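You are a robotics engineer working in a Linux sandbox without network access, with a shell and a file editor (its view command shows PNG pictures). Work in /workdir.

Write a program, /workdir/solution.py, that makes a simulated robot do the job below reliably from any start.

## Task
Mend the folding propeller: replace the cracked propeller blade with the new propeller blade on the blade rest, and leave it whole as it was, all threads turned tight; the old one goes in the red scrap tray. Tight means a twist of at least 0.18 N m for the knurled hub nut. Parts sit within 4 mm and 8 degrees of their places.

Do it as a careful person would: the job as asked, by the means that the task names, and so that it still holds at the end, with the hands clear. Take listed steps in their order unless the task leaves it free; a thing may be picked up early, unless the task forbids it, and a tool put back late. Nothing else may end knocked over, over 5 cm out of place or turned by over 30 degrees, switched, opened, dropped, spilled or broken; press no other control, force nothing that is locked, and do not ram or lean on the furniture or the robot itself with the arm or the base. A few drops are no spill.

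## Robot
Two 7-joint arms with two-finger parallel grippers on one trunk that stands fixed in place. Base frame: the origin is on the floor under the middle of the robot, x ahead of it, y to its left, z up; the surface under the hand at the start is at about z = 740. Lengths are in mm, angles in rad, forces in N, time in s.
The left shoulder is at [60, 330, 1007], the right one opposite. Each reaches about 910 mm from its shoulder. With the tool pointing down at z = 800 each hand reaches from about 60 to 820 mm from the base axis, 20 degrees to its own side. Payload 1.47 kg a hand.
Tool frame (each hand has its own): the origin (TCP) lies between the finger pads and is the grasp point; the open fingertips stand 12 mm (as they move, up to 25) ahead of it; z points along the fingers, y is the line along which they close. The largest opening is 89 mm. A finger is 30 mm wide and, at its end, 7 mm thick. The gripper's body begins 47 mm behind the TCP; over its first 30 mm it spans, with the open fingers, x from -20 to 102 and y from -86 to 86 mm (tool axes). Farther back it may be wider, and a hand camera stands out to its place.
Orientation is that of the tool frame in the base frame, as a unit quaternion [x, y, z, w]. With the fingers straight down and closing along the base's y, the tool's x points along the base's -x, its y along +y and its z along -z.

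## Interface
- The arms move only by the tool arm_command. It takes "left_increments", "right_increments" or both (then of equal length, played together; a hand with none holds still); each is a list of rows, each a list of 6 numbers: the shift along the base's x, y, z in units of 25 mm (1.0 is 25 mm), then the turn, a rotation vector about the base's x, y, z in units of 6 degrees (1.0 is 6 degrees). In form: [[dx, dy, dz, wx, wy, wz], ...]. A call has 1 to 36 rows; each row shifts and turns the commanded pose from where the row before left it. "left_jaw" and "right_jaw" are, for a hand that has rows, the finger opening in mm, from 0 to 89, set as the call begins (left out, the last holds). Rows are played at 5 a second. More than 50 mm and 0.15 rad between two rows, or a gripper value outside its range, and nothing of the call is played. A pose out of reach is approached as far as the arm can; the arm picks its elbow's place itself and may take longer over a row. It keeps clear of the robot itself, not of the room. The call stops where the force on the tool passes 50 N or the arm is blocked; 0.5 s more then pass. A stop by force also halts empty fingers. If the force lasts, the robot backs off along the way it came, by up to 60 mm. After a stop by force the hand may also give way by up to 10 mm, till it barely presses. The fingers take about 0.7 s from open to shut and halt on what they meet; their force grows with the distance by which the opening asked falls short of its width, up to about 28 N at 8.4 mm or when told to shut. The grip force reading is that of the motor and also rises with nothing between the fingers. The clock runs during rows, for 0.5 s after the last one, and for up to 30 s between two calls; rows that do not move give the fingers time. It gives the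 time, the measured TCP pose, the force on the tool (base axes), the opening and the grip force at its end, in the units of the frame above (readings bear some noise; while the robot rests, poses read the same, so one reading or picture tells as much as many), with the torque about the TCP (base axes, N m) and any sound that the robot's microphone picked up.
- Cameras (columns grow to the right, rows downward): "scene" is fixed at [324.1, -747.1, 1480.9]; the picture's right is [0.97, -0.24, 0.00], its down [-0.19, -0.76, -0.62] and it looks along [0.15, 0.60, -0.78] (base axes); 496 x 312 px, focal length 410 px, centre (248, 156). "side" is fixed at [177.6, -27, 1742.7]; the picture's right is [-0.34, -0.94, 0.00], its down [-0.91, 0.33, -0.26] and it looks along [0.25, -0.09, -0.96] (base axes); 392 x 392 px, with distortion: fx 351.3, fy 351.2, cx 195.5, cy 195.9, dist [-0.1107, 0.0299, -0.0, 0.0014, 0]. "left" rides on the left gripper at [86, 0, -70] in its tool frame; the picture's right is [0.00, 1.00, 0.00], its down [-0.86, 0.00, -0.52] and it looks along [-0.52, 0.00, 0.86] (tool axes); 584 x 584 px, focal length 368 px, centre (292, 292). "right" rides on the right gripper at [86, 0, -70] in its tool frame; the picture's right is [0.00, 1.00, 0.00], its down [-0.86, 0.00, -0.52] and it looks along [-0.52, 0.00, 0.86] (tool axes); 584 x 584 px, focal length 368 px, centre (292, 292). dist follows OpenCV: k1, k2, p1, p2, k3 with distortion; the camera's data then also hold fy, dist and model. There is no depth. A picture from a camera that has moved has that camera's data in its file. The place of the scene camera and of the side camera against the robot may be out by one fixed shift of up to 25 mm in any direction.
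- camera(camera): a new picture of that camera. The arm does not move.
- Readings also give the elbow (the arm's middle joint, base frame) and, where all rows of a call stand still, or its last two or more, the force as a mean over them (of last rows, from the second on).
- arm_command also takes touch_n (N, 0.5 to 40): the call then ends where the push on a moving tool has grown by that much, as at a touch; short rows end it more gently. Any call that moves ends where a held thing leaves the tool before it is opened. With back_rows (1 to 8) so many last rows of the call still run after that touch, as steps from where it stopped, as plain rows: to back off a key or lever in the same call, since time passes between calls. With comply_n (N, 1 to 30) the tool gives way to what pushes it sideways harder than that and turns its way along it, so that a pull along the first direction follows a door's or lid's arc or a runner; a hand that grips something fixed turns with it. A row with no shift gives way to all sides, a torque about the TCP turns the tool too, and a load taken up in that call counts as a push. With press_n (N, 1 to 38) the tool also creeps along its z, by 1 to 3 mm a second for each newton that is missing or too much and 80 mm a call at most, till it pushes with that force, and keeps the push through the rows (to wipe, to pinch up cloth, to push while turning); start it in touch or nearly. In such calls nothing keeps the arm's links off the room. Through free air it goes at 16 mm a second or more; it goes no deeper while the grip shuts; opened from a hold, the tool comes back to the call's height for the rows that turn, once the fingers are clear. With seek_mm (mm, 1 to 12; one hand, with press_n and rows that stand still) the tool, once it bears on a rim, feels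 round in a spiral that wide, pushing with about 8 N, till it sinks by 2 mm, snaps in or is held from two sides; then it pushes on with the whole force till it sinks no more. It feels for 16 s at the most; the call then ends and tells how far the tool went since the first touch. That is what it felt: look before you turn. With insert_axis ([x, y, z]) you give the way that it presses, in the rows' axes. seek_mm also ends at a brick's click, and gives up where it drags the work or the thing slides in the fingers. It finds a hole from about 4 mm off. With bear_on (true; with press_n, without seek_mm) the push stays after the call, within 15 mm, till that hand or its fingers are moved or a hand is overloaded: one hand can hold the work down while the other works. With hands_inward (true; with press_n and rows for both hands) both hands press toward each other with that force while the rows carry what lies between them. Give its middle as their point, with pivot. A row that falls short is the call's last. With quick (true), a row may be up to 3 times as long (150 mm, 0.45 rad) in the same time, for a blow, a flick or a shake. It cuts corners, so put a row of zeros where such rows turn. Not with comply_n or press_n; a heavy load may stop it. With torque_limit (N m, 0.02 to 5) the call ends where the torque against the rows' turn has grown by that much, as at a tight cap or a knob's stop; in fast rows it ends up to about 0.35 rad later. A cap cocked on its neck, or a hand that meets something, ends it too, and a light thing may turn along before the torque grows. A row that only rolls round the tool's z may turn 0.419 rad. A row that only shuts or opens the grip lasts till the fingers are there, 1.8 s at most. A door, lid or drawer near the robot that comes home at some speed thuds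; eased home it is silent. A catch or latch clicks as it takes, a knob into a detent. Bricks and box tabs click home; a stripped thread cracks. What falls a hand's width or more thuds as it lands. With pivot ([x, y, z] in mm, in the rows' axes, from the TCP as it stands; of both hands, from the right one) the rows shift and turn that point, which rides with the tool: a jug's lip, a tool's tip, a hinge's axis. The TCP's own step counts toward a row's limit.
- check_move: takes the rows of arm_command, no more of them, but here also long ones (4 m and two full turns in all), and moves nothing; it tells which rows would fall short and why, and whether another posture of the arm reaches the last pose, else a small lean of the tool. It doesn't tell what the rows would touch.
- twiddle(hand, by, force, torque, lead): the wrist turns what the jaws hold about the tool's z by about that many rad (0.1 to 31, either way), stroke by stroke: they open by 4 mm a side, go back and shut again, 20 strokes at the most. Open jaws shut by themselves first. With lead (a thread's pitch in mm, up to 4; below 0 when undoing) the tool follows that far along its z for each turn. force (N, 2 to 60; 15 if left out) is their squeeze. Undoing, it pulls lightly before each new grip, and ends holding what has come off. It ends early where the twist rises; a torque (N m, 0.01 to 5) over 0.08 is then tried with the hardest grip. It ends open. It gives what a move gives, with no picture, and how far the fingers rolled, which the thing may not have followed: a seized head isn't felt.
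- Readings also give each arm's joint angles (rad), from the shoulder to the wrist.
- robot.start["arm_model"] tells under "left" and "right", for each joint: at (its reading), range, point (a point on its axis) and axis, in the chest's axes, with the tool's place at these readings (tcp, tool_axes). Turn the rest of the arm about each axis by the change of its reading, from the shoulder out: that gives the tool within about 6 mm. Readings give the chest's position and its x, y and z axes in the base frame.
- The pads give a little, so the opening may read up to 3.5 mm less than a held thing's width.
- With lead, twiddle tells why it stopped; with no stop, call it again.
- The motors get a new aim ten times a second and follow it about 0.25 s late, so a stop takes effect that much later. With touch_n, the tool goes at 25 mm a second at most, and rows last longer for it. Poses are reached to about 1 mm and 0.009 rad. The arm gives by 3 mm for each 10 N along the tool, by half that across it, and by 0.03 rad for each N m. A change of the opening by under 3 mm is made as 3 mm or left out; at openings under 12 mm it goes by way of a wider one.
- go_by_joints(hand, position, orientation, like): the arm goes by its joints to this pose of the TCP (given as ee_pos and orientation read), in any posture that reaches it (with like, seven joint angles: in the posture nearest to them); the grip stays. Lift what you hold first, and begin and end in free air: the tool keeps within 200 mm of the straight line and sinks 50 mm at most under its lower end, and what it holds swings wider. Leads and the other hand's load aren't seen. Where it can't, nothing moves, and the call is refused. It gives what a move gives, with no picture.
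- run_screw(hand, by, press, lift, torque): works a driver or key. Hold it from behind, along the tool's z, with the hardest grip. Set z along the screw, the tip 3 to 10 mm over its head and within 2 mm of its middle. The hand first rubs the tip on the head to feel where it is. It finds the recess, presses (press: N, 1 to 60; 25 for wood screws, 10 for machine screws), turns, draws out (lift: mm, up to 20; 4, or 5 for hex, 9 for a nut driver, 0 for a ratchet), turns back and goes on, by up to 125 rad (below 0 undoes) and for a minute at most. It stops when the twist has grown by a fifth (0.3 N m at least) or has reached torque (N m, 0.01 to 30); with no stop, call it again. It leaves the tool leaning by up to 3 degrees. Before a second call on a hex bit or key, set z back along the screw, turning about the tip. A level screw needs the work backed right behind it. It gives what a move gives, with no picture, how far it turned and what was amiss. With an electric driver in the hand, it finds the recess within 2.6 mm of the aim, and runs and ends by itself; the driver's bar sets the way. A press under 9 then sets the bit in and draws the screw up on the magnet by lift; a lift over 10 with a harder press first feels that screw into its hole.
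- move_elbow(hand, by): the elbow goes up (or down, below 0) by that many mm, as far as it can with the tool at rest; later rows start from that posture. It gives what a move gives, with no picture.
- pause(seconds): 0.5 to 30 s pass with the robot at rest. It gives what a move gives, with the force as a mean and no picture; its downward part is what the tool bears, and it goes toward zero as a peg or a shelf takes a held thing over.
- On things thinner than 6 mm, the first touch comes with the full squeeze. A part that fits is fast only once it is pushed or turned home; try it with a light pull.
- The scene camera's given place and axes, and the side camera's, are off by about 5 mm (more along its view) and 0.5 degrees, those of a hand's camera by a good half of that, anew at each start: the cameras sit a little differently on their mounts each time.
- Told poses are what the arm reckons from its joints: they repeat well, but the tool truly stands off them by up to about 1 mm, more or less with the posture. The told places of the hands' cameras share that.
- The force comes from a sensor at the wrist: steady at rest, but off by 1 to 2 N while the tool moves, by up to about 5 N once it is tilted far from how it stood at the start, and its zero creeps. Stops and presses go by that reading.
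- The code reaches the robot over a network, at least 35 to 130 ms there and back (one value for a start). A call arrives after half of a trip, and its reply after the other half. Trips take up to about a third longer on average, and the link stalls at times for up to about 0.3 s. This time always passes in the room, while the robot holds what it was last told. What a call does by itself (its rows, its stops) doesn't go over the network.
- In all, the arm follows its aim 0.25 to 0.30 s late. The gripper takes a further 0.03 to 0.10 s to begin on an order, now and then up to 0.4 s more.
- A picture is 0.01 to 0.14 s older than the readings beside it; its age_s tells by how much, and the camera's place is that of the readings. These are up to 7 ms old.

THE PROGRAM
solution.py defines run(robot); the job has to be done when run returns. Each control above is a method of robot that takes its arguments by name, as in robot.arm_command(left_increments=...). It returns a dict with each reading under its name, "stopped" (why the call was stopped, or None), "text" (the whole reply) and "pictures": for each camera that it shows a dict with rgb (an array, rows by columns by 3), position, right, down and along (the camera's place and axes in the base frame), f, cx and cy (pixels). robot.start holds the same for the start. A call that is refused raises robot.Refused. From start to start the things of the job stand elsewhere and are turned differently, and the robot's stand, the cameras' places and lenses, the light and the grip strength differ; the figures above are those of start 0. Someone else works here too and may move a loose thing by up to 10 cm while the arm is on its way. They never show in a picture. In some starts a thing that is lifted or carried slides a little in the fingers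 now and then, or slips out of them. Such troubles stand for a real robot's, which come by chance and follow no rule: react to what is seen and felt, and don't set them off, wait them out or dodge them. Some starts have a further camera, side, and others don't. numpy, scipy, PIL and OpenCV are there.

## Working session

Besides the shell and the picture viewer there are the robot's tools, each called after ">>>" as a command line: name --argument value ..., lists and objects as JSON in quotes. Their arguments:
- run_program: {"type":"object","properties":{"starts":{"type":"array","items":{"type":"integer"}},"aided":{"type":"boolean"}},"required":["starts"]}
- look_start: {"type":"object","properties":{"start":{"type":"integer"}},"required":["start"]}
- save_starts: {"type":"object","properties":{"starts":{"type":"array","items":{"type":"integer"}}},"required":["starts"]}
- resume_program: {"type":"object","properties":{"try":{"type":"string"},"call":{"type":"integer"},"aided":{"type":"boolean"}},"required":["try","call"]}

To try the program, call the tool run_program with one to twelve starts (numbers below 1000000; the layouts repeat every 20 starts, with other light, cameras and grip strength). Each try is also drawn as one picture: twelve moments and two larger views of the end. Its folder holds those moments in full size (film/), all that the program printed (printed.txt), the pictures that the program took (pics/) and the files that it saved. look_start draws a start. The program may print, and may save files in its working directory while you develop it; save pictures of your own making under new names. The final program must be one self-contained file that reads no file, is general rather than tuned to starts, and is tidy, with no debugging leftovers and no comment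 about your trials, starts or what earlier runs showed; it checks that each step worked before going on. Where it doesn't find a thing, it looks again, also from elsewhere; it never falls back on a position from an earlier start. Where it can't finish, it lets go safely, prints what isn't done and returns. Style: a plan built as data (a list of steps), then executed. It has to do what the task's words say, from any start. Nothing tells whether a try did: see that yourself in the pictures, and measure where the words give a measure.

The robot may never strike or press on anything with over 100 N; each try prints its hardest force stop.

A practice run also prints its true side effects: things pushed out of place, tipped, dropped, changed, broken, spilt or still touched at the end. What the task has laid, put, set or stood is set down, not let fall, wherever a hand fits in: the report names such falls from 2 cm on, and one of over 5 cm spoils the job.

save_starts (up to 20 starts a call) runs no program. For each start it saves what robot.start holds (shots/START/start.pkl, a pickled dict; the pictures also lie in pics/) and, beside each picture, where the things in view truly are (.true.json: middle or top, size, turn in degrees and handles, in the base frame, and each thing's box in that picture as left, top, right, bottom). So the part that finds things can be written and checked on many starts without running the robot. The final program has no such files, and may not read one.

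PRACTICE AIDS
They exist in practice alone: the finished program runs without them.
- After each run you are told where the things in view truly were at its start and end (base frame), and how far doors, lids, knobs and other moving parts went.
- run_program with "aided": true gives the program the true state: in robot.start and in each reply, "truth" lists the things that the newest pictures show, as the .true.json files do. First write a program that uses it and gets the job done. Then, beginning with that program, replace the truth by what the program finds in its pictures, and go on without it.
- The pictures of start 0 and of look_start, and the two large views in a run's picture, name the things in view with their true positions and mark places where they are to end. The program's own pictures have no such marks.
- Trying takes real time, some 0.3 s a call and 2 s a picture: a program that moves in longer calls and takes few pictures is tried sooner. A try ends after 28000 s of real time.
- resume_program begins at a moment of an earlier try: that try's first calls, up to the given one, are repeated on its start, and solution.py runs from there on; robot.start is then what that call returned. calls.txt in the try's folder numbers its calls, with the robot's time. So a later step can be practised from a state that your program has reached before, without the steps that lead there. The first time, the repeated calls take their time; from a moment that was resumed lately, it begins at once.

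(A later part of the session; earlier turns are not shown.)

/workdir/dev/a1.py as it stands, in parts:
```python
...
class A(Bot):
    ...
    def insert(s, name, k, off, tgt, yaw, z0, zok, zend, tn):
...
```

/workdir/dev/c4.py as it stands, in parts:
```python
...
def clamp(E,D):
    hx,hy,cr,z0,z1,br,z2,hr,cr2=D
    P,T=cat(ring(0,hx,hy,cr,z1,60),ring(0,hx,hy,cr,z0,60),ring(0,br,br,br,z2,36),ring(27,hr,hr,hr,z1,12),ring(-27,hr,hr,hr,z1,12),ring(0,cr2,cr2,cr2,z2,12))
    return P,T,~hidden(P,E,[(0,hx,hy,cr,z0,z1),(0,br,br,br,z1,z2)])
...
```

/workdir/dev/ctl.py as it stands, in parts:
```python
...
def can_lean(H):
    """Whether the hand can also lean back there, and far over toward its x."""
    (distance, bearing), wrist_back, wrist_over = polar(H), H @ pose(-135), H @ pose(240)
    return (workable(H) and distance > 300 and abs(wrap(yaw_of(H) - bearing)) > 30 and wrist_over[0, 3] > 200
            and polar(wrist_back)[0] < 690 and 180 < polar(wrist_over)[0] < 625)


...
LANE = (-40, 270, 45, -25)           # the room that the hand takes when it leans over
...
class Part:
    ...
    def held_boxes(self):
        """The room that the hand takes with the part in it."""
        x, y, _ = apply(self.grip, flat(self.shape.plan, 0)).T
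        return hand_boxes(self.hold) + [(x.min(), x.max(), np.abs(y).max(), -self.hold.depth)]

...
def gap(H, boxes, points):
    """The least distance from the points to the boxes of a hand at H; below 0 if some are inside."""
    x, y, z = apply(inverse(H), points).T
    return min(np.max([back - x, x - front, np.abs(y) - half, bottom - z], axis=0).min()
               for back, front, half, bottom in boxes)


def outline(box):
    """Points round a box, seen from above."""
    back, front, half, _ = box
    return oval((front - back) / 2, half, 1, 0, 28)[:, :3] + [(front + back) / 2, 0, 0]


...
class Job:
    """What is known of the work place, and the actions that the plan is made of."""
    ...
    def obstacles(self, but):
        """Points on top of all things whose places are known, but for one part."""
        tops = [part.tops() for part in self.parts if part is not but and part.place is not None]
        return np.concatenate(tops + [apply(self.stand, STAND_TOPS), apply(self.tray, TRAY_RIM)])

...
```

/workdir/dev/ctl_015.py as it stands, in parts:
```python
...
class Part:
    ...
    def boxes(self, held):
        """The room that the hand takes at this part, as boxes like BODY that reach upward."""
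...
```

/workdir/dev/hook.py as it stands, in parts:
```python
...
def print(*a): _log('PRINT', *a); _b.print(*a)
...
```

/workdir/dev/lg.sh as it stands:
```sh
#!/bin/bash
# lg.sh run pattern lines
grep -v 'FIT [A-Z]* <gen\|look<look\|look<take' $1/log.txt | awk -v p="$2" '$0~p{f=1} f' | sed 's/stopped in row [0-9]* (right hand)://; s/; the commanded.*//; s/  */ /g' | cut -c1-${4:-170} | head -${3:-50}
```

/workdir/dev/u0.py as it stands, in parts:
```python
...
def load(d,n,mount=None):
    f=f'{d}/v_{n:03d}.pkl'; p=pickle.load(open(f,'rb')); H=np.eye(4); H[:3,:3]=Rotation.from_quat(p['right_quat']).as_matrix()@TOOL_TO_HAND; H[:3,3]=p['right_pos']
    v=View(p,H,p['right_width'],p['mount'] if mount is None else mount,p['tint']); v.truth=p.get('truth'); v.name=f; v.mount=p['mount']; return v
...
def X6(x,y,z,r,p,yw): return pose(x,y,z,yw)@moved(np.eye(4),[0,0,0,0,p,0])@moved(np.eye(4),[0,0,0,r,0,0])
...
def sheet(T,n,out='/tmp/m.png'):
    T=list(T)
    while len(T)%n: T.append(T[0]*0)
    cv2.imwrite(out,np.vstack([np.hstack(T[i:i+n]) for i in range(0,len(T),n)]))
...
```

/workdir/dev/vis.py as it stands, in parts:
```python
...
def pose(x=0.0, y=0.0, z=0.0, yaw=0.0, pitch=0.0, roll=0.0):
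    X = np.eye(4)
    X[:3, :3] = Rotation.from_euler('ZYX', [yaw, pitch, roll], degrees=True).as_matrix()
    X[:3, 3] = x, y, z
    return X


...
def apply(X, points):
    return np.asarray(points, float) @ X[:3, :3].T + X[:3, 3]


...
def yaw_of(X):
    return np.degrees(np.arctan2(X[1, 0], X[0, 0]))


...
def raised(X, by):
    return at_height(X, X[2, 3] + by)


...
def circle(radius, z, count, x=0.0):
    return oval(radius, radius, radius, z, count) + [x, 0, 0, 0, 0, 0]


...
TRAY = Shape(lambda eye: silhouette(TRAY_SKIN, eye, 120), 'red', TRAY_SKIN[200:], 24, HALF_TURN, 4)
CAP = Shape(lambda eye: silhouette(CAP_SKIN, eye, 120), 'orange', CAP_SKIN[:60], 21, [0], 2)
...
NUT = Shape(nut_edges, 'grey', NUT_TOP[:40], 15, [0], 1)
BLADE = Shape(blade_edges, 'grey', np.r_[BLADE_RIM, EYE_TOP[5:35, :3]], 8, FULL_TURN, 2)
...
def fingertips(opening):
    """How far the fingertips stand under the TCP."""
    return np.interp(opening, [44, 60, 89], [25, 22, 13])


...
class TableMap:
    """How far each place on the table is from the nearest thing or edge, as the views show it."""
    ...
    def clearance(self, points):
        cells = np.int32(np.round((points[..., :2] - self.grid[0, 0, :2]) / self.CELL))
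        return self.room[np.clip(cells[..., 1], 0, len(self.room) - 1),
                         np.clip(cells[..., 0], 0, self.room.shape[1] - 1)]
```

>>> run_program --starts '[17,8,6,12,1,2,4,9]' --aided true

```text
start 17: the program ran to its end; ended at 1304 s after 433 calls; force stops 0; side effects: none; picture: runs/034_start17/film.png
truly, at the start (base frame, mm): motor stand middle [495.0, 53.0, 795.0], turned -90.0 degrees; propeller blade middle [297.0, -372.0, 753.0], turned -63.0 degrees; propeller blade middle [495.0, 160.0, 804.0], turned 90.0 degrees; blade clamp middle [495.0, 53.0, 817.0], turned -90.0 degrees; spinner cap middle [495.0, 53.0, 842.0], turned -90.0 degrees; cracked propeller blade middle [495.0, -53.0, 804.0], turned -90.0 degrees; red scrap tray top [265.0, 173.0, 744.0], turned -86.0 degrees; leaflet middle [741.0, -102.0, 873.0], turned -79.0 degrees; red scrap tray middle [265.0, 173.0, 755.0], turned -86.0 degrees; blade rest middle [299.0, -377.0, 751.0], turned -63.0 degrees
truly, at the end (base frame, mm): motor stand middle [495.0, 53.0, 795.0], turned -90.0 degrees; propeller blade middle [496.0, -53.0, 804.0], turned -90.0 degrees; propeller blade middle [496.0, 159.0, 804.0], turned 90.0 degrees; blade clamp middle [496.0, 53.0, 817.0], turned -90.0 degrees; spinner cap middle [495.0, 53.0, 842.0], turned 44.0 degrees; cracked propeller blade middle [264.0, 172.0, 748.0], turned -87.0 degrees; red scrap tray top [265.0, 173.0, 744.0], turned -86.0 degrees; leaflet middle [741.0, -102.0, 873.0], turned -79.0 degrees; red scrap tray middle [265.0, 173.0, 755.0], turned -86.0 degrees; chequered cloth middle [738.0, 269.0, 768.0], its own corners [[625.0, 327.0, 747.0], [640.0, 249.0, 743.0], [801.0,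 146.0, 749.0], [891.0, 263.0, 756.0]], 20% lying open
The propeller is mended, and the cracked blade is in the scrap tray.

start 8: the program ran to its end; ended at 746 s after 255 calls; force stops 0; side effects: none; picture: runs/034_start8/film.png
truly, at the start (base frame, mm): motor stand middle [432.0, -351.0, 795.0], turned -44.0 degrees; propeller blade middle [288.0, -494.0, 753.0], turned -90.0 degrees; propeller blade middle [355.0, -277.0, 804.0], turned 136.0 degrees; blade clamp middle [432.0, -351.0, 817.0], turned -44.0 degrees; spinner cap middle [432.0, -351.0, 842.0], turned -44.0 degrees; cracked propeller blade middle [509.0, -424.0, 804.0], turned -44.0 degrees; red scrap tray top [297.0, 36.0, 744.0], turned -84.0 degrees; red scrap tray middle [297.0, 36.0, 755.0], turned -84.0 degrees; blade rest middle [288.0, -500.0, 751.0], turned -90.0 degrees; chequered cloth middle [738.0, 119.0, 768.0], its own corners [[625.0, 177.0, 747.0], [640.0, 99.0, 743.0], [801.0, -4.0, 749.0], [891.0, 113.0, 756.0]], 20% lying open; leaflet middle [746.0, -313.0, 873.0], turned -96.0 degrees
truly, at the end (base frame, mm): motor stand middle [431.0, -351.0, 795.0], turned -44.0 degrees; propeller blade middle [288.0, -494.0, 753.0], turned -90.0 degrees; propeller blade middle [354.0, -277.0, 804.0], turned 136.0 degrees; blade clamp middle [431.0, -351.0, 817.0], turned -44.0 degrees; knurled hub nut middle [471.0, 145.0, 752.0], turned 16.0 degrees; spinner cap middle [477.0, -93.0, 763.0], turned -141.0 degrees; cracked propeller blade middle [509.0, -424.0, 804.0], turned -44.0 degrees; red scrap tray top [297.0, 36.0, 744.0], turned -84.0 degrees; red scrap tray middle [297.0, 36.0, 755.0], turned -84.0 degrees; chequered cloth middle [738.0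, 119.0, 768.0], its own corners [[625.0, 177.0, 747.0], [640.0, 99.0, 743.0], [801.0, -4.0, 749.0], [891.0, 113.0, 756.0]], 20% lying open
While trying to undo the hub nut: the hub nut is not to be made out in the fingers.
While trying to undo the hub nut: the hub nut is not to be made out in the fingers.
While trying to undo the hub nut: the hub nut is not to be made out in the fingers.
While trying to undo the hub nut: the hub nut is not to be made out in the fingers.
While trying to undo the hub nut: the hub nut is not to be made out in the fingers.
While trying to undo the hub nut: the hub nut is not to be made out in the fingers.
While trying to undo the hub nut: the hub nut is not to be made out in the fingers.
While trying to undo the hub nut: the hub nut is not to be made out in the fingers.
Not done: undo the hub nut; lift off the blade clamp; make room over the scrap tray; put the cracked blade in the scrap tray; put the new blade on its pin; set the new blade straight; set the other blade straight; put the blade clamp back; put the hub nut back; tighten the hub nut; snap the spinner cap back on.

start 6: the program ran to its end; ended at 1105 s after 359 calls; force stops 0; side effects: none; picture: runs/034_start6/film.png
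truly, at the start (base frame, mm): motor stand middle [598.0, -174.0, 795.0], turned -103.0 degrees; propeller blade middle [348.0, -337.0, 744.0], turned -120.0 degrees; propeller blade middle [622.0, -70.0, 804.0], turned 77.0 degrees; blade clamp middle [598.0, -174.0, 817.0], turned -103.0 degrees; spinner cap middle [598.0, -174.0, 842.0], turned -103.0 degrees; cracked propeller blade middle [573.0, -278.0, 804.0], turned -103.0 degrees; red scrap tray top [388.0, 74.0, 744.0], turned -90.0 degrees; blade rest middle [400.0, -463.0, 751.0], turned -115.0 degrees; red scrap tray middle [388.0, 74.0, 755.0], turned -90.0 degrees; leaflet middle [817.0, -291.0, 873.0], turned -96.0 degrees
truly, at the end (base frame, mm): motor stand middle [592.0, -176.0, 795.0], turned -101.0 degrees; propeller blade middle [569.0, -280.0, 804.0], turned -103.0 degrees; propeller blade middle [614.0, -72.0, 804.0], turned 78.0 degrees; blade clamp middle [592.0, -176.0, 817.0], turned -102.0 degrees; spinner cap middle [592.0, -176.0, 842.0], turned -146.0 degrees; cracked propeller blade middle [393.0, 62.0, 748.0], turned -86.0 degrees; red scrap tray top [388.0, 74.0, 744.0], turned -90.0 degrees; leaflet middle [817.0, -291.0, 873.0], turned -96.0 degrees; red scrap tray middle [388.0, 74.0, 755.0], turned -90.0 degrees; blade rest middle [400.0, -463.0, 751.0], turned -115.0 degrees
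While trying to undo the hub nut: there is no room on the table for the hub nut.
While trying to lift off the blade clamp: the blade clamp slipped out of the fingers.
While trying to lift off the blade clamp: the hand was stopped (stopped in row 5 (right hand): the held thing left the tool; the commanded pose is now the measured one).
While trying to lift off the blade clamp: there is no room on the table for the blade clamp.
While trying to lift off the blade clamp: the blade clamp slipped out of the fingers.
The propeller is mended, and the cracked blade is in the scrap tray.

start 12: the program ran to its end; ended at 1288 s after 421 calls; force stops 0; side effects: none; picture: runs/034_start12/film.png
truly, at the start (base frame, mm): motor stand middle [510.0, -262.0, 795.0], turned -81.0 degrees; propeller blade middle [371.0, -368.0, 753.0], turned -97.0 degrees; propeller blade middle [494.0, -157.0, 804.0], turned 99.0 degrees; blade clamp middle [510.0, -262.0, 817.0], turned -81.0 degrees; spinner cap middle [510.0, -262.0, 842.0], turned -81.0 degrees; cracked propeller blade middle [525.0, -367.0, 804.0], turned -81.0 degrees; red scrap tray top [332.0, 150.0, 744.0], turned -101.0 degrees; blade rest middle [370.0, -373.0, 751.0], turned -98.0 degrees; red scrap tray middle [332.0, 150.0, 755.0], turned -101.0 degrees; leaflet middle [752.0, -235.0, 873.0], turned -90.0 degrees; orange t-shirt middle [754.0, -608.0, 786.0], its own corners (two of the hem, then the upper outer ends) [[852.0, -651.0, 742.0], [820.0, -633.0, 741.0], [851.0, -569.0, 770.0], [850.0, -583.0, 744.0]], the middle of its top edge [695.0, -587.0, 819.0], 12% lying open
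truly, at the end (base frame, mm): motor stand middle [509.0, -262.0, 795.0], turned -82.0 degrees; propeller blade middle [525.0, -367.0, 804.0], turned -81.0 degrees; propeller blade middle [496.0, -157.0, 804.0], turned 97.0 degrees; blade clamp middle [509.0, -262.0, 817.0], turned -82.0 degrees; spinner cap middle [509.0, -262.0, 842.0], turned -96.0 degrees; cracked propeller blade middle [328.0, 150.0, 748.0], turned -105.0 degrees; red scrap tray top [332.0, 150.0, 744.0], turned -101.0 degrees; leaflet middle [752.0, -235.0, 873.0], turned -90.0 degrees; blade rest middle [371.0, -373.0, 751.0], turned -98.0 degrees
The propeller is mended, and the cracked blade is in the scrap tray.

start 1: the program ran to its end; ended at 1243 s after 399 calls; force stops 0; side effects: none; picture: runs/034_start1/film.png
truly, at the start (base frame, mm): motor stand middle [540.0, -175.0, 795.0], turned -70.0 degrees; propeller blade middle [334.0, -400.0, 751.0], turned -89.0 degrees; propeller blade middle [504.0, -75.0, 804.0], turned 110.0 degrees; blade clamp middle [540.0, -175.0, 817.0], turned -70.0 degrees; spinner cap middle [540.0, -175.0, 842.0], turned -70.0 degrees; cracked propeller blade middle [576.0, -275.0, 804.0], turned -70.0 degrees; red scrap tray top [316.0, 225.0, 744.0], turned -85.0 degrees; blade rest middle [369.0, -362.0, 751.0], turned -103.0 degrees; red scrap tray middle [316.0, 225.0, 755.0], turned -85.0 degrees; leaflet middle [756.0, -106.0, 873.0], turned -91.0 degrees
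truly, at the end (base frame, mm): motor stand middle [540.0, -175.0, 795.0], turned -70.0 degrees; propeller blade middle [577.0, -275.0, 804.0], turned -70.0 degrees; propeller blade middle [505.0, -75.0, 804.0], turned 109.0 degrees; blade clamp middle [540.0, -175.0, 817.0], turned -70.0 degrees; spinner cap middle [540.0, -175.0, 842.0], turned -94.0 degrees; cracked propeller blade middle [316.0, 224.0, 748.0], turned -85.0 degrees; red scrap tray top [316.0, 225.0, 744.0], turned -85.0 degrees; leaflet middle [756.0, -106.0, 873.0], turned -91.0 degrees; blade rest middle [367.0, -362.0, 751.0], turned -100.0 degrees
While trying to lift off the blade clamp: there is no room on the table for the blade clamp.
The propeller is mended, and the cracked blade is in the scrap tray.

start 2: the program ran to its end; ended at 830 s after 282 calls; force stops 0; side effects: none; picture: runs/034_start2/film.png
truly, at the start (base frame, mm): motor stand middle [343.0, -52.0, 795.0], turned -106.0 degrees; propeller blade middle [330.0, -268.0, 753.0], turned -99.0 degrees; propeller blade middle [372.0, 51.0, 804.0], turned 74.0 degrees; blade clamp middle [343.0, -52.0, 817.0], turned -106.0 degrees; spinner cap middle [343.0, -52.0, 842.0], turned -106.0 degrees; cracked propeller blade middle [314.0, -154.0, 804.0], turned -106.0 degrees; red scrap tray top [347.0, 217.0, 744.0], turned -80.0 degrees; red scrap tray middle [347.0, 217.0, 755.0], turned -80.0 degrees; blade rest middle [328.0, -274.0, 751.0], turned -99.0 degrees; leaflet middle [761.0, -41.0, 873.0], turned -95.0 degrees
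truly, at the end (base frame, mm): motor stand middle [343.0, -52.0, 795.0], turned -106.0 degrees; propeller blade middle [330.0, -268.0, 753.0], turned -99.0 degrees; propeller blade middle [372.0, 51.0, 804.0], turned 74.0 degrees; blade clamp middle [343.0, -52.0, 817.0], turned -106.0 degrees; knurled hub nut middle [496.0, -274.0, 752.0], turned 163.0 degrees; spinner cap middle [498.0, -180.0, 763.0], turned -152.0 degrees; cracked propeller blade middle [314.0, -154.0, 804.0], turned -106.0 degrees; red scrap tray top [347.0, 217.0, 744.0], turned -80.0 degrees; blade rest middle [328.0, -274.0, 751.0], turned -99.0 degrees; leaflet middle [761.0, -41.0, 873.0], turned -95.0 degrees; orange t-shirt middle [754.0, -508.0, 786.0], its own corners (two of the hem, then the upper outer ends) [[852.0, -551.0, 742.0], [820.0, -533.0, 741.0], [850.0, -469.0, 770.0], [850.0, -483.0, 744.0]], the middle of its top edge [695.0, -487.0, 819.0], 12% lying open
While trying to undo the hub nut: the hub nut is not to be made out in the fingers.
While trying to undo the hub nut: the hub nut is not to be made out in the fingers.
While trying to undo the hub nut: the hub nut is not to be made out in the fingers.
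While trying to undo the hub nut: the hub nut is not to be made out in the fingers.
While trying to undo the hub nut: the hub nut is not to be made out in the fingers.
While trying to undo the hub nut: the hub nut is not to be made out in the fingers.
While trying to undo the hub nut: the hub nut is not to be made out in the fingers.
While trying to undo the hub nut: the hub nut is not to be made out in the fingers.
Not done: undo the hub nut; lift off the blade clamp; make room over the scrap tray; put the cracked blade in the scrap tray; put the new blade on its pin; set the new blade straight; set the other blade straight; put the blade clamp back; put the hub nut back; tighten the hub nut; snap the spinner cap back on.

start 4: the program ran to its end; ended at 778 s after 264 calls; force stops 0; side effects: none; picture: runs/034_start4/film.png
truly, at the start (base frame, mm): motor stand middle [334.0, -205.0, 795.0], turned -100.0 degrees; propeller blade middle [291.0, -423.0, 753.0], turned -61.0 degrees; propeller blade middle [353.0, -101.0, 804.0], turned 80.0 degrees; blade clamp middle [334.0, -205.0, 817.0], turned -100.0 degrees; spinner cap middle [334.0, -205.0, 842.0], turned -100.0 degrees; cracked propeller blade middle [315.0, -310.0, 804.0], turned -100.0 degrees; red scrap tray top [286.0, 43.0, 744.0], turned -97.0 degrees; blade rest middle [293.0, -428.0, 751.0], turned -61.0 degrees; red scrap tray middle [286.0, 43.0, 755.0], turned -97.0 degrees; leaflet middle [700.0, -228.0, 873.0], turned -110.0 degrees; orange t-shirt middle [704.0, -659.0, 786.0], its own corners (two of the hem, then the upper outer ends) [[802.0, -702.0, 742.0], [770.0, -683.0, 741.0], [800.0, -619.0, 770.0], [800.0, -633.0, 744.0]], the middle of its top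 edge [645.0, -637.0, 819.0], 12% lying open; chequered cloth middle [738.0, 169.0, 768.0], its own corners [[625.0, 227.0, 747.0], [640.0, 149.0, 743.0], [801.0, 45.0, 749.0], [891.0, 163.0, 756.0]], 20% lying open
truly, at the end (base frame, mm): motor stand middle [334.0, -205.0, 795.0], turned -100.0 degrees; propeller blade middle [291.0, -423.0, 753.0], turned -61.0 degrees; propeller blade middle [353.0, -101.0, 804.0], turned 80.0 degrees; blade clamp middle [334.0, -205.0, 817.0], turned -100.0 degrees; knurled hub nut middle [520.0, -61.0, 752.0], turned 170.0 degrees; spinner cap middle [487.0, 40.0, 763.0], turned -131.0 degrees; cracked propeller blade middle [315.0, -310.0, 804.0], turned -100.0 degrees; red scrap tray top [286.0, 43.0, 744.0], turned -97.0 degrees; leaflet middle [700.0, -228.0, 873.0], turned -110.0 degrees; red scrap tray middle [286.0, 43.0, 755.0], turned -97.0 degrees; chequered cloth middle [738.0, 169.0, 768.0], its own corners [[625.0, 227.0, 747.0], [640.0, 149.0, 743.0], [801.0, 45.0, 749.0], [891.0, 163.0, 756.0]], 20% lying open
While trying to undo the hub nut: the hub nut is not to be made out in the fingers.
While trying to undo the hub nut: the hub nut is not to be made out in the fingers.
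While trying to undo the hub nut: the hub nut is not to be made out in the fingers.
While trying to undo the hub nut: the hub nut is not to be made out in the fingers.
While trying to undo the hub nut: the hub nut is not to be made out in the fingers.
While trying to undo the hub nut: the hub nut is not to be made out in the fingers.
While trying to undo the hub nut: the hub nut is not to be made out in the fingers.
While trying to undo the hub nut: the hub nut is not to be made out in the fingers.
Not done: undo the hub nut; lift off the blade clamp; make room over the scrap tray; put the cracked blade in the scrap tray; put the new blade on its pin; set the new blade straight; set the other blade straight; put the blade clamp back; put the hub nut back; tighten the hub nut; snap the spinner cap back on.

start 9: the program ran to its end; ended at 1282 s after 402 calls; force stops 0; side effects: none; picture: runs/034_start9/film.png
truly, at the start (base frame, mm): motor stand middle [484.0, -221.0, 795.0], turned -91.0 degrees; propeller blade middle [346.0, -145.0, 749.0], turned 116.0 degrees; propeller blade middle [486.0, -114.0, 804.0], turned 89.0 degrees; blade clamp middle [484.0, -221.0, 817.0], turned -91.0 degrees; spinner cap middle [484.0, -221.0, 842.0], turned -91.0 degrees; cracked propeller blade middle [482.0, -327.0, 804.0], turned -91.0 degrees; red scrap tray top [321.0, 256.0, 744.0], turned -79.0 degrees; leaflet middle [717.0, -40.0, 873.0], turned -91.0 degrees; red scrap tray middle [321.0, 256.0, 755.0], turned -79.0 degrees; blade rest middle [333.0, -271.0, 751.0], turned -95.0 degrees; orange t-shirt middle [754.0, -509.0, 786.0], its own corners (two of the hem, then the upper outer ends) [[852.0, -552.0, 742.0], [820.0, -533.0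, 741.0], [850.0, -469.0, 770.0], [850.0, -483.0, 744.0]], the middle of its top edge [695.0, -487.0, 819.0], 12% lying open
truly, at the end (base frame, mm): motor stand middle [483.0, -221.0, 795.0], turned -91.0 degrees; propeller blade middle [483.0, -327.0, 804.0], turned -90.0 degrees; propeller blade middle [486.0, -114.0, 804.0], turned 89.0 degrees; blade clamp middle [484.0, -221.0, 817.0], turned -91.0 degrees; spinner cap middle [483.0, -221.0, 842.0], turned 76.0 degrees; cracked propeller blade middle [322.0, 256.0, 748.0], turned 101.0 degrees; red scrap tray top [321.0, 256.0, 744.0], turned -79.0 degrees; blade rest middle [334.0, -271.0, 751.0], turned -95.0 degrees; leaflet middle [717.0, -40.0, 873.0], turned -91.0 degrees; orange t-shirt middle [754.0, -509.0, 786.0], its own corners (two of the hem, then the upper outer ends) [[852.0, -552.0, 742.0], [820.0, -533.0, 741.0], [850.0, -469.0, 770.0], [850.0, -483.0, 744.0]], the middle of its top edge [695.0, -487.0, 819.0], 12% lying open
While trying to lift off the blade clamp: there is no room on the table for the blade clamp.
The propeller is mended, and the cracked blade is in the scrap tray.
```

```bash
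cd /workdir; dev/lg.sh runs/034_start6 'TUMBLE blade' 4000 170 | grep -v 'fitted' | head -64; grep -m3 'FALLEN_NUT measure' runs/034_start2/log.txt | cut -c1-150
```

```text
TUMBLE blade clamp
PRINT While trying to lift off the blade clamp: there is no room on the table for the blade clamp.
177 move<travel<lay<set_aside t=618 [556.6 132. 914.6 0. 0. 138.5] F=[-0.6, 0.1, -1.3] w=72.1 j3=0.1 j7=85 
178 feel<travel<lay<set_aside t=620 [556.8 132.1 868.6 0.1 0. 138.5] F=[-0.3, 0.0, -0.5] w=11.6 j3=0.1 j7=85 the held thing left the tool
PRINT While trying to lift off the blade clamp: the blade clamp slipped out of the fingers.
179 move<rise<travel<look_from t=622 [556.5 132. 915.3 0. 0. 138.6] F=[-0.4, 0.1, -0.5] w=0.0 j3=0.1 j7=85 
180 move<travel<look_from<glance_from t=624 [ 531.6 109.8 1039.9 -0.2 -0.3 90. ] F=[-0.5, 0.4, -0.2] w=88.8 j3=-0.1 j7=132 
 PIC 37
182 move<travel<look_from<glance_from t=629 [ 531.3 109.6 1039.6 0. 0.2 -89.7] F=[-0.7, 0.2, -0.3] w=88.8 j3=0.4 j7=-42 
 PIC 38
184 move<travel<look_from<look_closely t=639 [ 547.8 117.9 914. -0.1 -0.2 -132.6] F=[-0.6, 0.3, -0.2] w=59.9 j3=0.2 j7=-0 
185 feel<travel<look_from<look_closely t=644 [ 548.9 117.2 821.7 -0.2 -0.1 -132.6] F=[-0.6, 0.2, -0.3] w=59.9 j3=0.2 j7=1 
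 PIC 39
 FIT CLAMP look_closely pic39 s=0.86 col=0.99 X=[ 548.5 117.2 739.8 0.4 0.1 -132.7] d=[ 0.4 -0. -1.1 -2.7 0.4 -0.1]
FOUND blade clamp 0 [ 548.5 117.2 739.8 0.4 0.1 -132.7] [([548.0, 118.0, 747.0], 0)]
== done True cpu 19.2
== make room over the scrap tray
== done True cpu 0.1
== put the cracked blade in the scrap tray
187 move<rise<travel<look_from t=646 [ 548.3 117.2 915.6 -0.2 -0.1 -132.5] F=[-0.3, 0.1, 0.1] w=59.9 j3=0.2 j7=-0 
188 move<travel<look_from<look_closely t=649 [ 588.5 -203.8 915.3 0.2 -0.1 -101.8] F=[-0.6, 0.3, -0.3] w=38.9 j3=0.2 j7=-61 
189 feel<travel<look_from<look_closely t=652 [ 588.6 -203.7 879.9 0.2 -0.1 -101.8] F=[-0.4, 0.0, -0.1] w=38.9 j3=0.2 j7=-61 
 PIC 40
 FIT BASE check_stand pic40 s=0.83 col=0.51 X=[ 592.8 -177.4 740. 0. 0. -101.5] d=[ 0.9 -0.4 0. 0. 0. 0.2]
 FIT BLADE look_closely pic40 s=0.73 col=0.90 X=[ 587.7 -203. 799.4 1.6 3.7 -100.9] d=[-0.1 -0.2 1.4 1.6 3.8 0.7]
FOUND cracked blade 0 [ 587.7 -203. 799.4 1.6 3.7 -100.9] [([348.0, -337.0, 744.0], 6), ([613.0, -72.0, 800.0], 3), ([548.0, 118.0, 747.0], 0), ([572.0, -281.0, 800.0], 3
191 move<rise<travel<reach_for t=653 [ 588.6 -203.5 881.5 0.2 -0.1 -101.8] F=[-0.5, -0.1, 0.0] w=38.9 j3=0.2 j7=-61 
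192 move<travel<reach_for<take t=654 [ 587.9 -203.3 882.1 0. 0. -100.9] F=[-0.5, 0.0, -0.2] w=38.9 j3=0.2 j7=-62 
193 feel<close_in<reach_for<take t=657 [ 587.5 -203.4 826.8 0. -0.2 -101. ] F=[-0.4, 0.1, -0.2] w=38.9 j3=0.2 j7=-61 
194 set_opening<take<bring t=659 [ 587.3 -203.5 826.9 0. -0.2 -101. ] F=[-1.1, 0.1, -0.2] w=21.9 j3=0.2 j7=-61 
195 feel<take<bring t=661 [ 587.4 -203.7 850.7 0. 0. -101. ] F=[-0.7, 0.2, -0.5] w=21.9 j3=0.2 j7=-61 
196 move<rise<take<bring t=663 [ 587.7 -203.5 916.7 0.2 0. -101. ] F=[-0.6, 0.0, -0.5] w=21.9 j3=0.2 j7=-62 
 PIC 41
 FIT BLADE measure_grip pic41 s=0.84 col=0.61 X=[ 587.5 -204.1 888. 0.5 3.3 -100.4] d=[ 1.3 -0.1 -1.2 0.3 -0.6 0.4]
 GRIP cracked blade [ 0.6 -0.1 -28.7 0.3 3.3 0.6]
198 move<travel<look_from<scrap t=667 [387.8 151. 915.8 -0. 0.2 -90.1] F=[-0.5, 0.3, -0.6] w=21.9 j3=0.5 j7=-26 
 PIC 42
 FIT TRAY scrap pic42 s=0.83 col=0.83 X=[388.7 73.8 740. 0. 0. -89.6] d=[-2.3 -0.2 0. 0. 0. -0.1]
 FIT BLADE measure_grip pic42 s=0.87 col=0.69 X=[388. 151.5 888.1 0.8 5.6 -89.2] d=[-1.1 0.3 1. 0.4 2.1 0.3]
 GRIP cracked blade [ -0.4 0.2 -27.7 0.8 5.4 0.9]
200 move<travel<lay<scrap t=668 [387.9 141.3 915.4 0. 0. -90.6] F=[-0.7, -0.1, -0.5] w=21.9 j3=0.5 j7=-26 
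201 feel<travel<lay<scrap t=674 [387.8 141.6 807.8 0. 0. -90.6] F=[-0.4, 0.1, -0.3] w=21.9 j3=0.4 j7=-23 
202 feel<lay<scrap<bring t=678 [388. 141.5 772. 0. -0.2 -90.6] F=[-0.2, 0.6, 0.2] w=21.9 j3=0.4 j7=-21 the force on the tool changed by as much as was asked
203 set_opening<let_go<lay<scrap t=680 [388. 141.5 772. 0. -0.2 -90.6] F=[-0.5, 0.5, -0.4] w=38.9 j3=0.4 j7=-21 
204 move<rise<travel<look_from t=682 [388.1 141.6 825.4 0. -0.2 -90.6] F=[-0.6, 0.2, -0.6] w=38.9 j3=0.4 j7=-23 
205 move<travel<look_from<look_closely t=682 [387.9 141.8 825.3 -0. -0.2 -89.8] F=[-0.5, 0.3, -0.4] w=38.9 j3=0.4 j7=-24 
 PIC 43
 FIT BLADE look_closely pic43 s=0.93 col=0.83 X=[387.7 142.7 746.9 -6.2 2.6 -85.8] d=[-0.9 -0.5 2.9 -6.2 2.4 4.1]
FOUND cracked blade 0 [387.7 142.7 746.9 -6.2 2.6 -85.8] [([348.0, -337.0, 744.0], 6), ([613.0, -72.0, 800.0], 3), ([548.0, 118.0, 747.0], 0), ([393.0, 62.0, 748.0], 6)]
== done True cpu 0.9
== put the new blade on its pin
207 move<rise<travel<look_from t=685 [388.1 142.5 915.4 0. 0. -89.8] F=[-0.4, 0.4, -0.5] w=38.9 j3=0.5 j7=-27 
208 move<travel<look_from<look_closely t=688 [ 389.3 -269.9 914.9 -0.2 0.1 -120.3] F=[-0.4, 0.5, -0.4] w=38.9 j3=0.1 j7=-52 
209 feel<travel<look_from<look_closely t=693 [ 389.6 -269.7 823.9 -0.2 0.1 -120.3] F=[-0.6, 0.0, -0.3] w=38.9 j3=0.1 j7=-51 
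 PIC 44
 FIT BLADE look_closely pic44 s=0.85 col=1.00 X=[ 389. -268.9 741.3 -5.4 2.2 -120.5] d=[-0. 0. -0.3 -0.1 -0.1 -0. ]
FOUND new blade 0 [ 389. -268.9 741.3 -5.4 2.2 -120.5] [([348.0, -337.0, 744.0], 6), ([613.0, -72.0, 800.0], 3), ([548.0, 118.0, 747.0], 0), ([393.0, 62.0, 748.0], 6), ([
211 move<travel<reach_for<take t=694 [ 389.7 -269.7 824.1 -0.1 0.1 -120.3] F=[-0.7, 0.0, -0.3] w=38.9 j3=0.1 j7=-51 
212 feel<close_in<reach_for<take t=697 [ 389.6 -269.7 768.3 -0.1 0.1 -120.3] F=[-0.6, 0.3, -0.2] w=38.9 j3=0.1 j7=-50 
213 set_opening<take<bring t=699 [ 389.6 -269.7 768.3 -0.1 0.1 -120.3] F=[-0.5, 0.2, -0.1] w=22.4 j3=0.1 j7=-50 
214 feel<take<bring t=701 [ 389.6 -269.3 793. -0.1 0.1 -120.3] F=[-0.3, 0.1, -0.8] w=22.4 j3=0.1 j7=-50 
215 move<rise<take<bring t=704 [ 389.7 -269.5 916.4 -0.2 0.1 -120.3] F=[-0.8, 0.3, -0.3] w=22.4 j3=0.1 j7=-51 
 PIC 45
 FIT BLADE measure_grip pic45 s=0.89 col=0.63 X=[ 389.4 -269.3 889.4 -5.3 2.2 -120.7] d=[ 0.4 -0.2 0. -5.1 -0. -0.2]
    FIT FALLEN_NUT measure_grip pic38 s=0.48 col=0.76 X=[ 498.6 -278.8  887.1    0.     0.2  -90.7] d=[ 0.7 -1.2 -1.7  0.   0.2  0. ]
    FIT FALLEN_NUT measure_grip pic40 s=0.48 col=0.76 X=[ 494.8 -276.7  886.7    0.2    0.3 -106.3] d=[ 0.5 -0.8 -0.6  0.   0.3  0.5]
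    FIT FALLEN_NUT measure_grip pic42 s=0.47 col=0.78 X=[ 495.4 -276.1  887.2   -0.2    0.4 -105.7] d=[ 0.3 -0.5 -0.6  0.   0.4  0.1]
```

```bash
cd /workdir; dev/lg.sh runs/034_start6 'lift off the blade clamp' 4000 190 | grep -v 'fitted\|FIT BASE rem\|move<rise' | head -44
```

```text
== lift off the blade clamp
150 move<travel<look_from<look_closely t=551 [ 598.6 -175.5 915. -0.1 -0.4 -13.1] F=[-0.2, 0.0, -0.2] w=88.8 j3=0.7 j7=-140 
151 feel<travel<look_from<look_closely t=553 [ 598.6 -174.8 884.9 -0.2 -0.3 -13.1] F=[-0.7, 0.0, -0.1] w=88.8 j3=0.7 j7=-138 
 PIC 30
 FIT BASE check_stand pic30 s=0.60 col=0.57 X=[ 598.8 -174.9 740. 0. 0. -103.2] d=[ 0.2 0.3 0. 0. 0. -0.1]
 FIT CLAMP look_closely pic30 s=0.87 col=0.96 X=[ 598.4 -175. 810. 0.4 0.3 -103. ] d=[ 0.4 -0.1 -0. 0.4 0.3 0.2]
FOUND blade clamp 0 [ 598.4 -175. 810. 0.4 0.3 -103. ] [([598.0, -174.0, 817.0], 0)]
153 move<travel<reach_for<take t=554 [ 598.7 -174.8 885.1 -0.2 -0.3 -13. ] F=[-0.7, 0.0, -0.2] w=88.8 j3=0.7 j7=-138 
154 feel<close_in<reach_for<take t=558 [ 598.7 -174.9 829.6 -0.2 -0.3 -13. ] F=[-0.8, 0.2, -0.2] w=88.8 j3=0.6 j7=-136 
155 set_opening<take<bring t=560 [ 598.7 -174.9 829.9 0.1 0.1 -13.1] F=[-0.6, 0.5, 0.0] w=72.1 j3=0.6 j7=-136 
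156 feel<take<bring t=563 [ 599.2 -174.5 864.1 0. 0. -13.1] F=[-1.1, 0.2, 1.2] w=4.1 j3=0.6 j7=-138 the held thing left the tool
PRINT While trying to lift off the blade clamp: the blade clamp slipped out of the fingers.
PRINT While trying to lift off the blade clamp: the hand was stopped ( the held thing left the tool
158 move<travel<look_from<glance_from t=567 [ 599. -175.3 1040.7 0. 0. -90. ] F=[-0.7, 0.6, -0.1] w=88.8 j3=0.5 j7=-68 
 PIC 31
160 move<travel<look_from<glance_from t=573 [ 599.1 -175. 1040.2 0. 0. 89.9] F=[-0.4, 0.5, -0.1] w=88.8 j3=0.1 j7=107 
 PIC 32
162 move<travel<look_from<look_closely t=585 [ 593.5 -177.3 914.7 -0.1 -0. 168.4] F=[-0.3, 0.2, 0.3] w=88.8 j3=0.2 j7=31 
163 feel<travel<look_from<look_closely t=587 [ 592.9 -176.6 886.2 -0.1 -0. 168.4] F=[-0.4, 0.3, -0.5] w=88.8 j3=0.3 j7=32 
 PIC 33
 FIT BASE check_stand pic33 s=0.57 col=0.40 X=[ 592.8 -177.3 740. 0. 0. -101.5] d=[ 3.9 -5. 0. 0. 0. 1.7]
166 move<travel<look_from<glance_from t=592 [ 489.3 -174.9 1040.1 -0.1 -0.2 90. ] F=[-0.2, 0.2, -0.5] w=88.8 j3=0.2 j7=109 
 PIC 34
168 move<travel<look_from<glance_from t=597 [ 489.3 -175.1 1040.2 0.1 0.1 -89.8] F=[-0.3, 0.1, 0.0] w=88.8 j3=0.1 j7=-71 
 PIC 35
 FIT CLAMP look_closely pic33 s=0.80 col=0.52 X=[ 592.3 -176.9 809.7 -0.4 0.2 -101.5] d=[-2.4 4.6 -1.5 0.4 -0.3 -1.6]
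FOUND blade clamp 0 [ 592.3 -176.9 809.7 -0.4 0.2 -101.5] [([591.0, -176.0, 817.0], 0)]
170 move<travel<reach_for<take t=601 [ 593.5 -177.5 915.3 0. -0.1 168.4] F=[-0.6, 0.3, -0.3] w=88.8 j3=0.0 j7=28 
171 feel<travel<reach_for<take t=604 [ 593.5 -177.8 885.3 0. -0.1 168.5] F=[-0.5, 0.4, -0.1] w=88.8 j3=0.0 j7=28 
172 feel<close_in<reach_for<take t=607 [ 593.3 -177.7 830.3 0.1 -0.1 168.5] F=[-0.9, 0.3, 0.0] w=88.8 j3=0.0 j7=28 
173 set_opening<take<bring t=608 [ 593.4 -177.4 830.6 0. -0.1 168.5] F=[-0.6, 0.6, -0.1] w=72.1 j3=0.0 j7=28 
174 feel<take<bring t=612 [ 593.5 -177.4 873.9 0. -0.1 168.5] F=[-0.4, 0.5, -0.8] w=72.1 j3=0.0 j7=28 
 PIC 36
 FIT CLAMP measure_grip pic36 s=0.82 col=0.83 X=[ 592. -178.2 895.1 -0.3 0.1 -101.5] d=[ 0.2 0.2 0.3 -0.2 -0.2 -0. ]
 GRIP blade clamp [ 0.9 0.2 -20.4 -0.2 0.1 89.9]
TUMBLE blade clamp
PRINT While trying to lift off the blade clamp: there is no room on the table for the blade clamp.
177 move<travel<lay<set_aside t=618 [556.6 132. 914.6 0. 0. 138.5] F=[-0.6, 0.1, -1.3] w=72.1 j3=0.1 j7=85 
178 feel<travel<lay<set_aside t=620 [556.8 132.1 868.6 0.1 0. 138.5] F=[-0.3, 0.0, -0.5] w=11.6 j3=0.1 j7=85 the held thing left the tool
PRINT While trying to lift off the blade clamp: the blade clamp slipped out of the fingers.
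180 move<travel<look_from<glance_from t=624 [ 531.6 109.8 1039.9 -0.2 -0.3 90. ] F=[-0.5, 0.4, -0.2] w=88.8 j3=-0.1 j7=132 
 PIC 37
182 move<travel<look_from<glance_from t=629 [ 531.3 109.6 1039.6 0. 0.2 -89.7] F=[-0.7, 0.2, -0.3] w=88.8 j3=0.4 j7=-42 
 PIC 38
```

```bash
cd /workdir; cat > dev/u9.py <<'E'
import sys,re; sys.path.insert(0,'dev'); exec(open('dev/u0.py').read().split("if __name__")[0])
class R:
    start={'right_ee_pos':[400,0,1000],'right_orientation':[0,1,0,0]}
def lastX(txt,pat):
    m=re.findall(pat+r'.*? X=\[(.*?)\]',txt); return X6(*[float(x) for x in m[-1].split()])
def count(job,part,lane,margin,roommin):
    spots=job.table.grid[::3,::3].reshape(-1,3); boxes=part.held_boxes()+lane
    low=np.concatenate([outline(b) for b in boxes[2:]]); ob=job.obstacles(part); n=0
    for turn in range(-180,180,15):
        H=pose(yaw=yaw_of(job.stand)+turn); room=job.table.clearance(spots[:,None]+apply(H,low)).min(1)
        for k in np.flatnonzero(room>roommin):
            G=raised(pose(*spots[k],yaw_of(H)),fingertips(part.hold.width))
            n+=can_lean(G) and gap(G,boxes,ob)>margin
    return n
def work(d):
    t=open(d+'/log.txt').read(); st=[l for l in t.split('\n') if ' mount ' in l][0]
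    S=[float(x) for x in st.split('stand [')[1].strip(' ]').split()]; S=pose(S[0],S[1],740,S[5])
    m=np.array([float(x) for x in st.split('mount [')[1].split(']')[0].split()])
    job=Job(R); job.stand=S; job.table=TableMap([load(d,k,m) for k in (1,2,3)])
    for p in job.parts: p.place=S@p.seat
    a=t.split('== pull off')[0]; job.tray=lastX(a,'FIT TRAY'); job.new.place=lastX(a,'FIT BLADE look_closely')
    if '== lift off' not in t: return d+' -'
    a=t.split('== lift off')[0]; job.cap.place=lastX(a,'FIT CAP look_closely'); job.nut.place=lastX(a,'FIT NUT look_closely'); job.clamp.place=None
    f=job.clamp.forms[1]; f.grip=pose(z=-20,yaw=90)
    return d[5:]+' '+str([count(job,f,*a) for a in (([LANE],24,12),([LANE],10,12),([LANE],10,6),([(-40,250,45,-25)],10,4),([(-30,150,45,-25),(150,260,45,10)],10,4))])
if __name__=='__main__':
    from multiprocessing import Pool
    cv2.setNumThreads(1); D={}
    for d in sorted(glob.glob('runs/020_*')+glob.glob('runs/026_*')+glob.glob('runs/028_*')): D[int(d.split('start')[1])%20]=d
    with Pool(2) as p:
        for r in p.imap(work,[D[k] for k in sorted(D)]): print(r)
E
time python dev/u9.py
```

```text
028_start120 [np.int64(119), np.int64(127), np.int64(226), np.int64(293), np.int64(248)]
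028_start121 [np.int64(359), np.int64(398), np.int64(599), np.int64(845), np.int64(750)]
026_start82 [np.int64(1766), np.int64(1851), np.int64(2363), np.int64(2956), np.int64(2992)]
026_start83 [np.int64(160), np.int64(195), np.int64(404), np.int64(521), np.int64(450)]
026_start84 [np.int64(509), np.int64(539), np.int64(844), np.int64(1114), np.int64(1008)]
026_start85 [np.int64(939), np.int64(1065), np.int64(1425), np.int64(1935), np.int64(1720)]
026_start86 [np.int64(39), np.int64(42), np.int64(86), np.int64(147), np.int64(119)]
026_start87 [np.int64(795), np.int64(938), np.int64(1298), np.int64(1545), np.int64(1560)]
026_start88 [np.int64(79), np.int64(141), np.int64(219), np.int64(336), np.int64(345)]
028_start89 [np.int64(159), np.int64(177), np.int64(322), np.int64(589), np.int64(495)]
028_start90 [np.int64(1089), np.int64(1140), np.int64(1622), np.int64(2214), np.int64(1971)]
028_start91 [np.int64(1897), np.int64(1963), np.int64(2546), np.int64(3179), np.int64(2929)]
028_start92 [np.int64(15), np.int64(19), np.int64(78), np.int64(249), np.int64(197)]
028_start93 [np.int64(1553), np.int64(1667), np.int64(2181), np.int64(2665), np.int64(2702)]
028_start94 [np.int64(118), np.int64(126), np.int64(278), np.int64(447), np.int64(363)]
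028_start95 [np.int64(845), np.int64(1049), np.int64(1395), np.int64(1926), np.int64(2073)]
028_start96 [np.int64(1300), np.int64(1315), np.int64(1925), np.int64(2470), np.int64(2365)]
026_start97 [np.int64(1647), np.int64(1834), np.int64(2417), np.int64(2999), np.int64(2875)]
028_start98 [np.int64(368), np.int64(403), np.int64(673), np.int64(1019), np.int64(922)]
028_start99 [np.int64(0), np.int64(0), np.int64(0), np.int64(0), np.int64(0)]
real	0m42.684s
user	1m21.668s
sys	0m0.586s
```

```bash
cd /workdir; cat > dev/u10.py <<'E'
exec(open('dev/u9.py').read().split("def work")[0])
T=[]
for d in ('runs/028_start99','runs/028_start92','runs/026_start86'):
    t=open(d+'/log.txt').read(); st=[l for l in t.split('\n') if ' mount ' in l][0]
    m=np.array([float(x) for x in st.split('mount [')[1].split(']')[0].split()])
    tm=TableMap([load(d,k,m) for k in (1,2,3)]); im=cv2.cvtColor(np.uint8(np.minimum(tm.room*3+60*(tm.room>0),255)),cv2.COLOR_GRAY2BGR)
    a=t.split('== lift off')[0]
    for pat,c in (('FIT CAP look_closely',(0,128,255)),('FIT NUT look_closely',(255,0,0))):
        X=lastX(a,pat); cv2.circle(im,(int((X[0,3]-100)/4),int((X[1,3]+780)/4)),5,c,-1)
    T.append(cv2.resize(im[::-1],None,fx=2,fy=2))
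sheet(T,3)
E
python dev/u10.py
```

```text
(no output)
```

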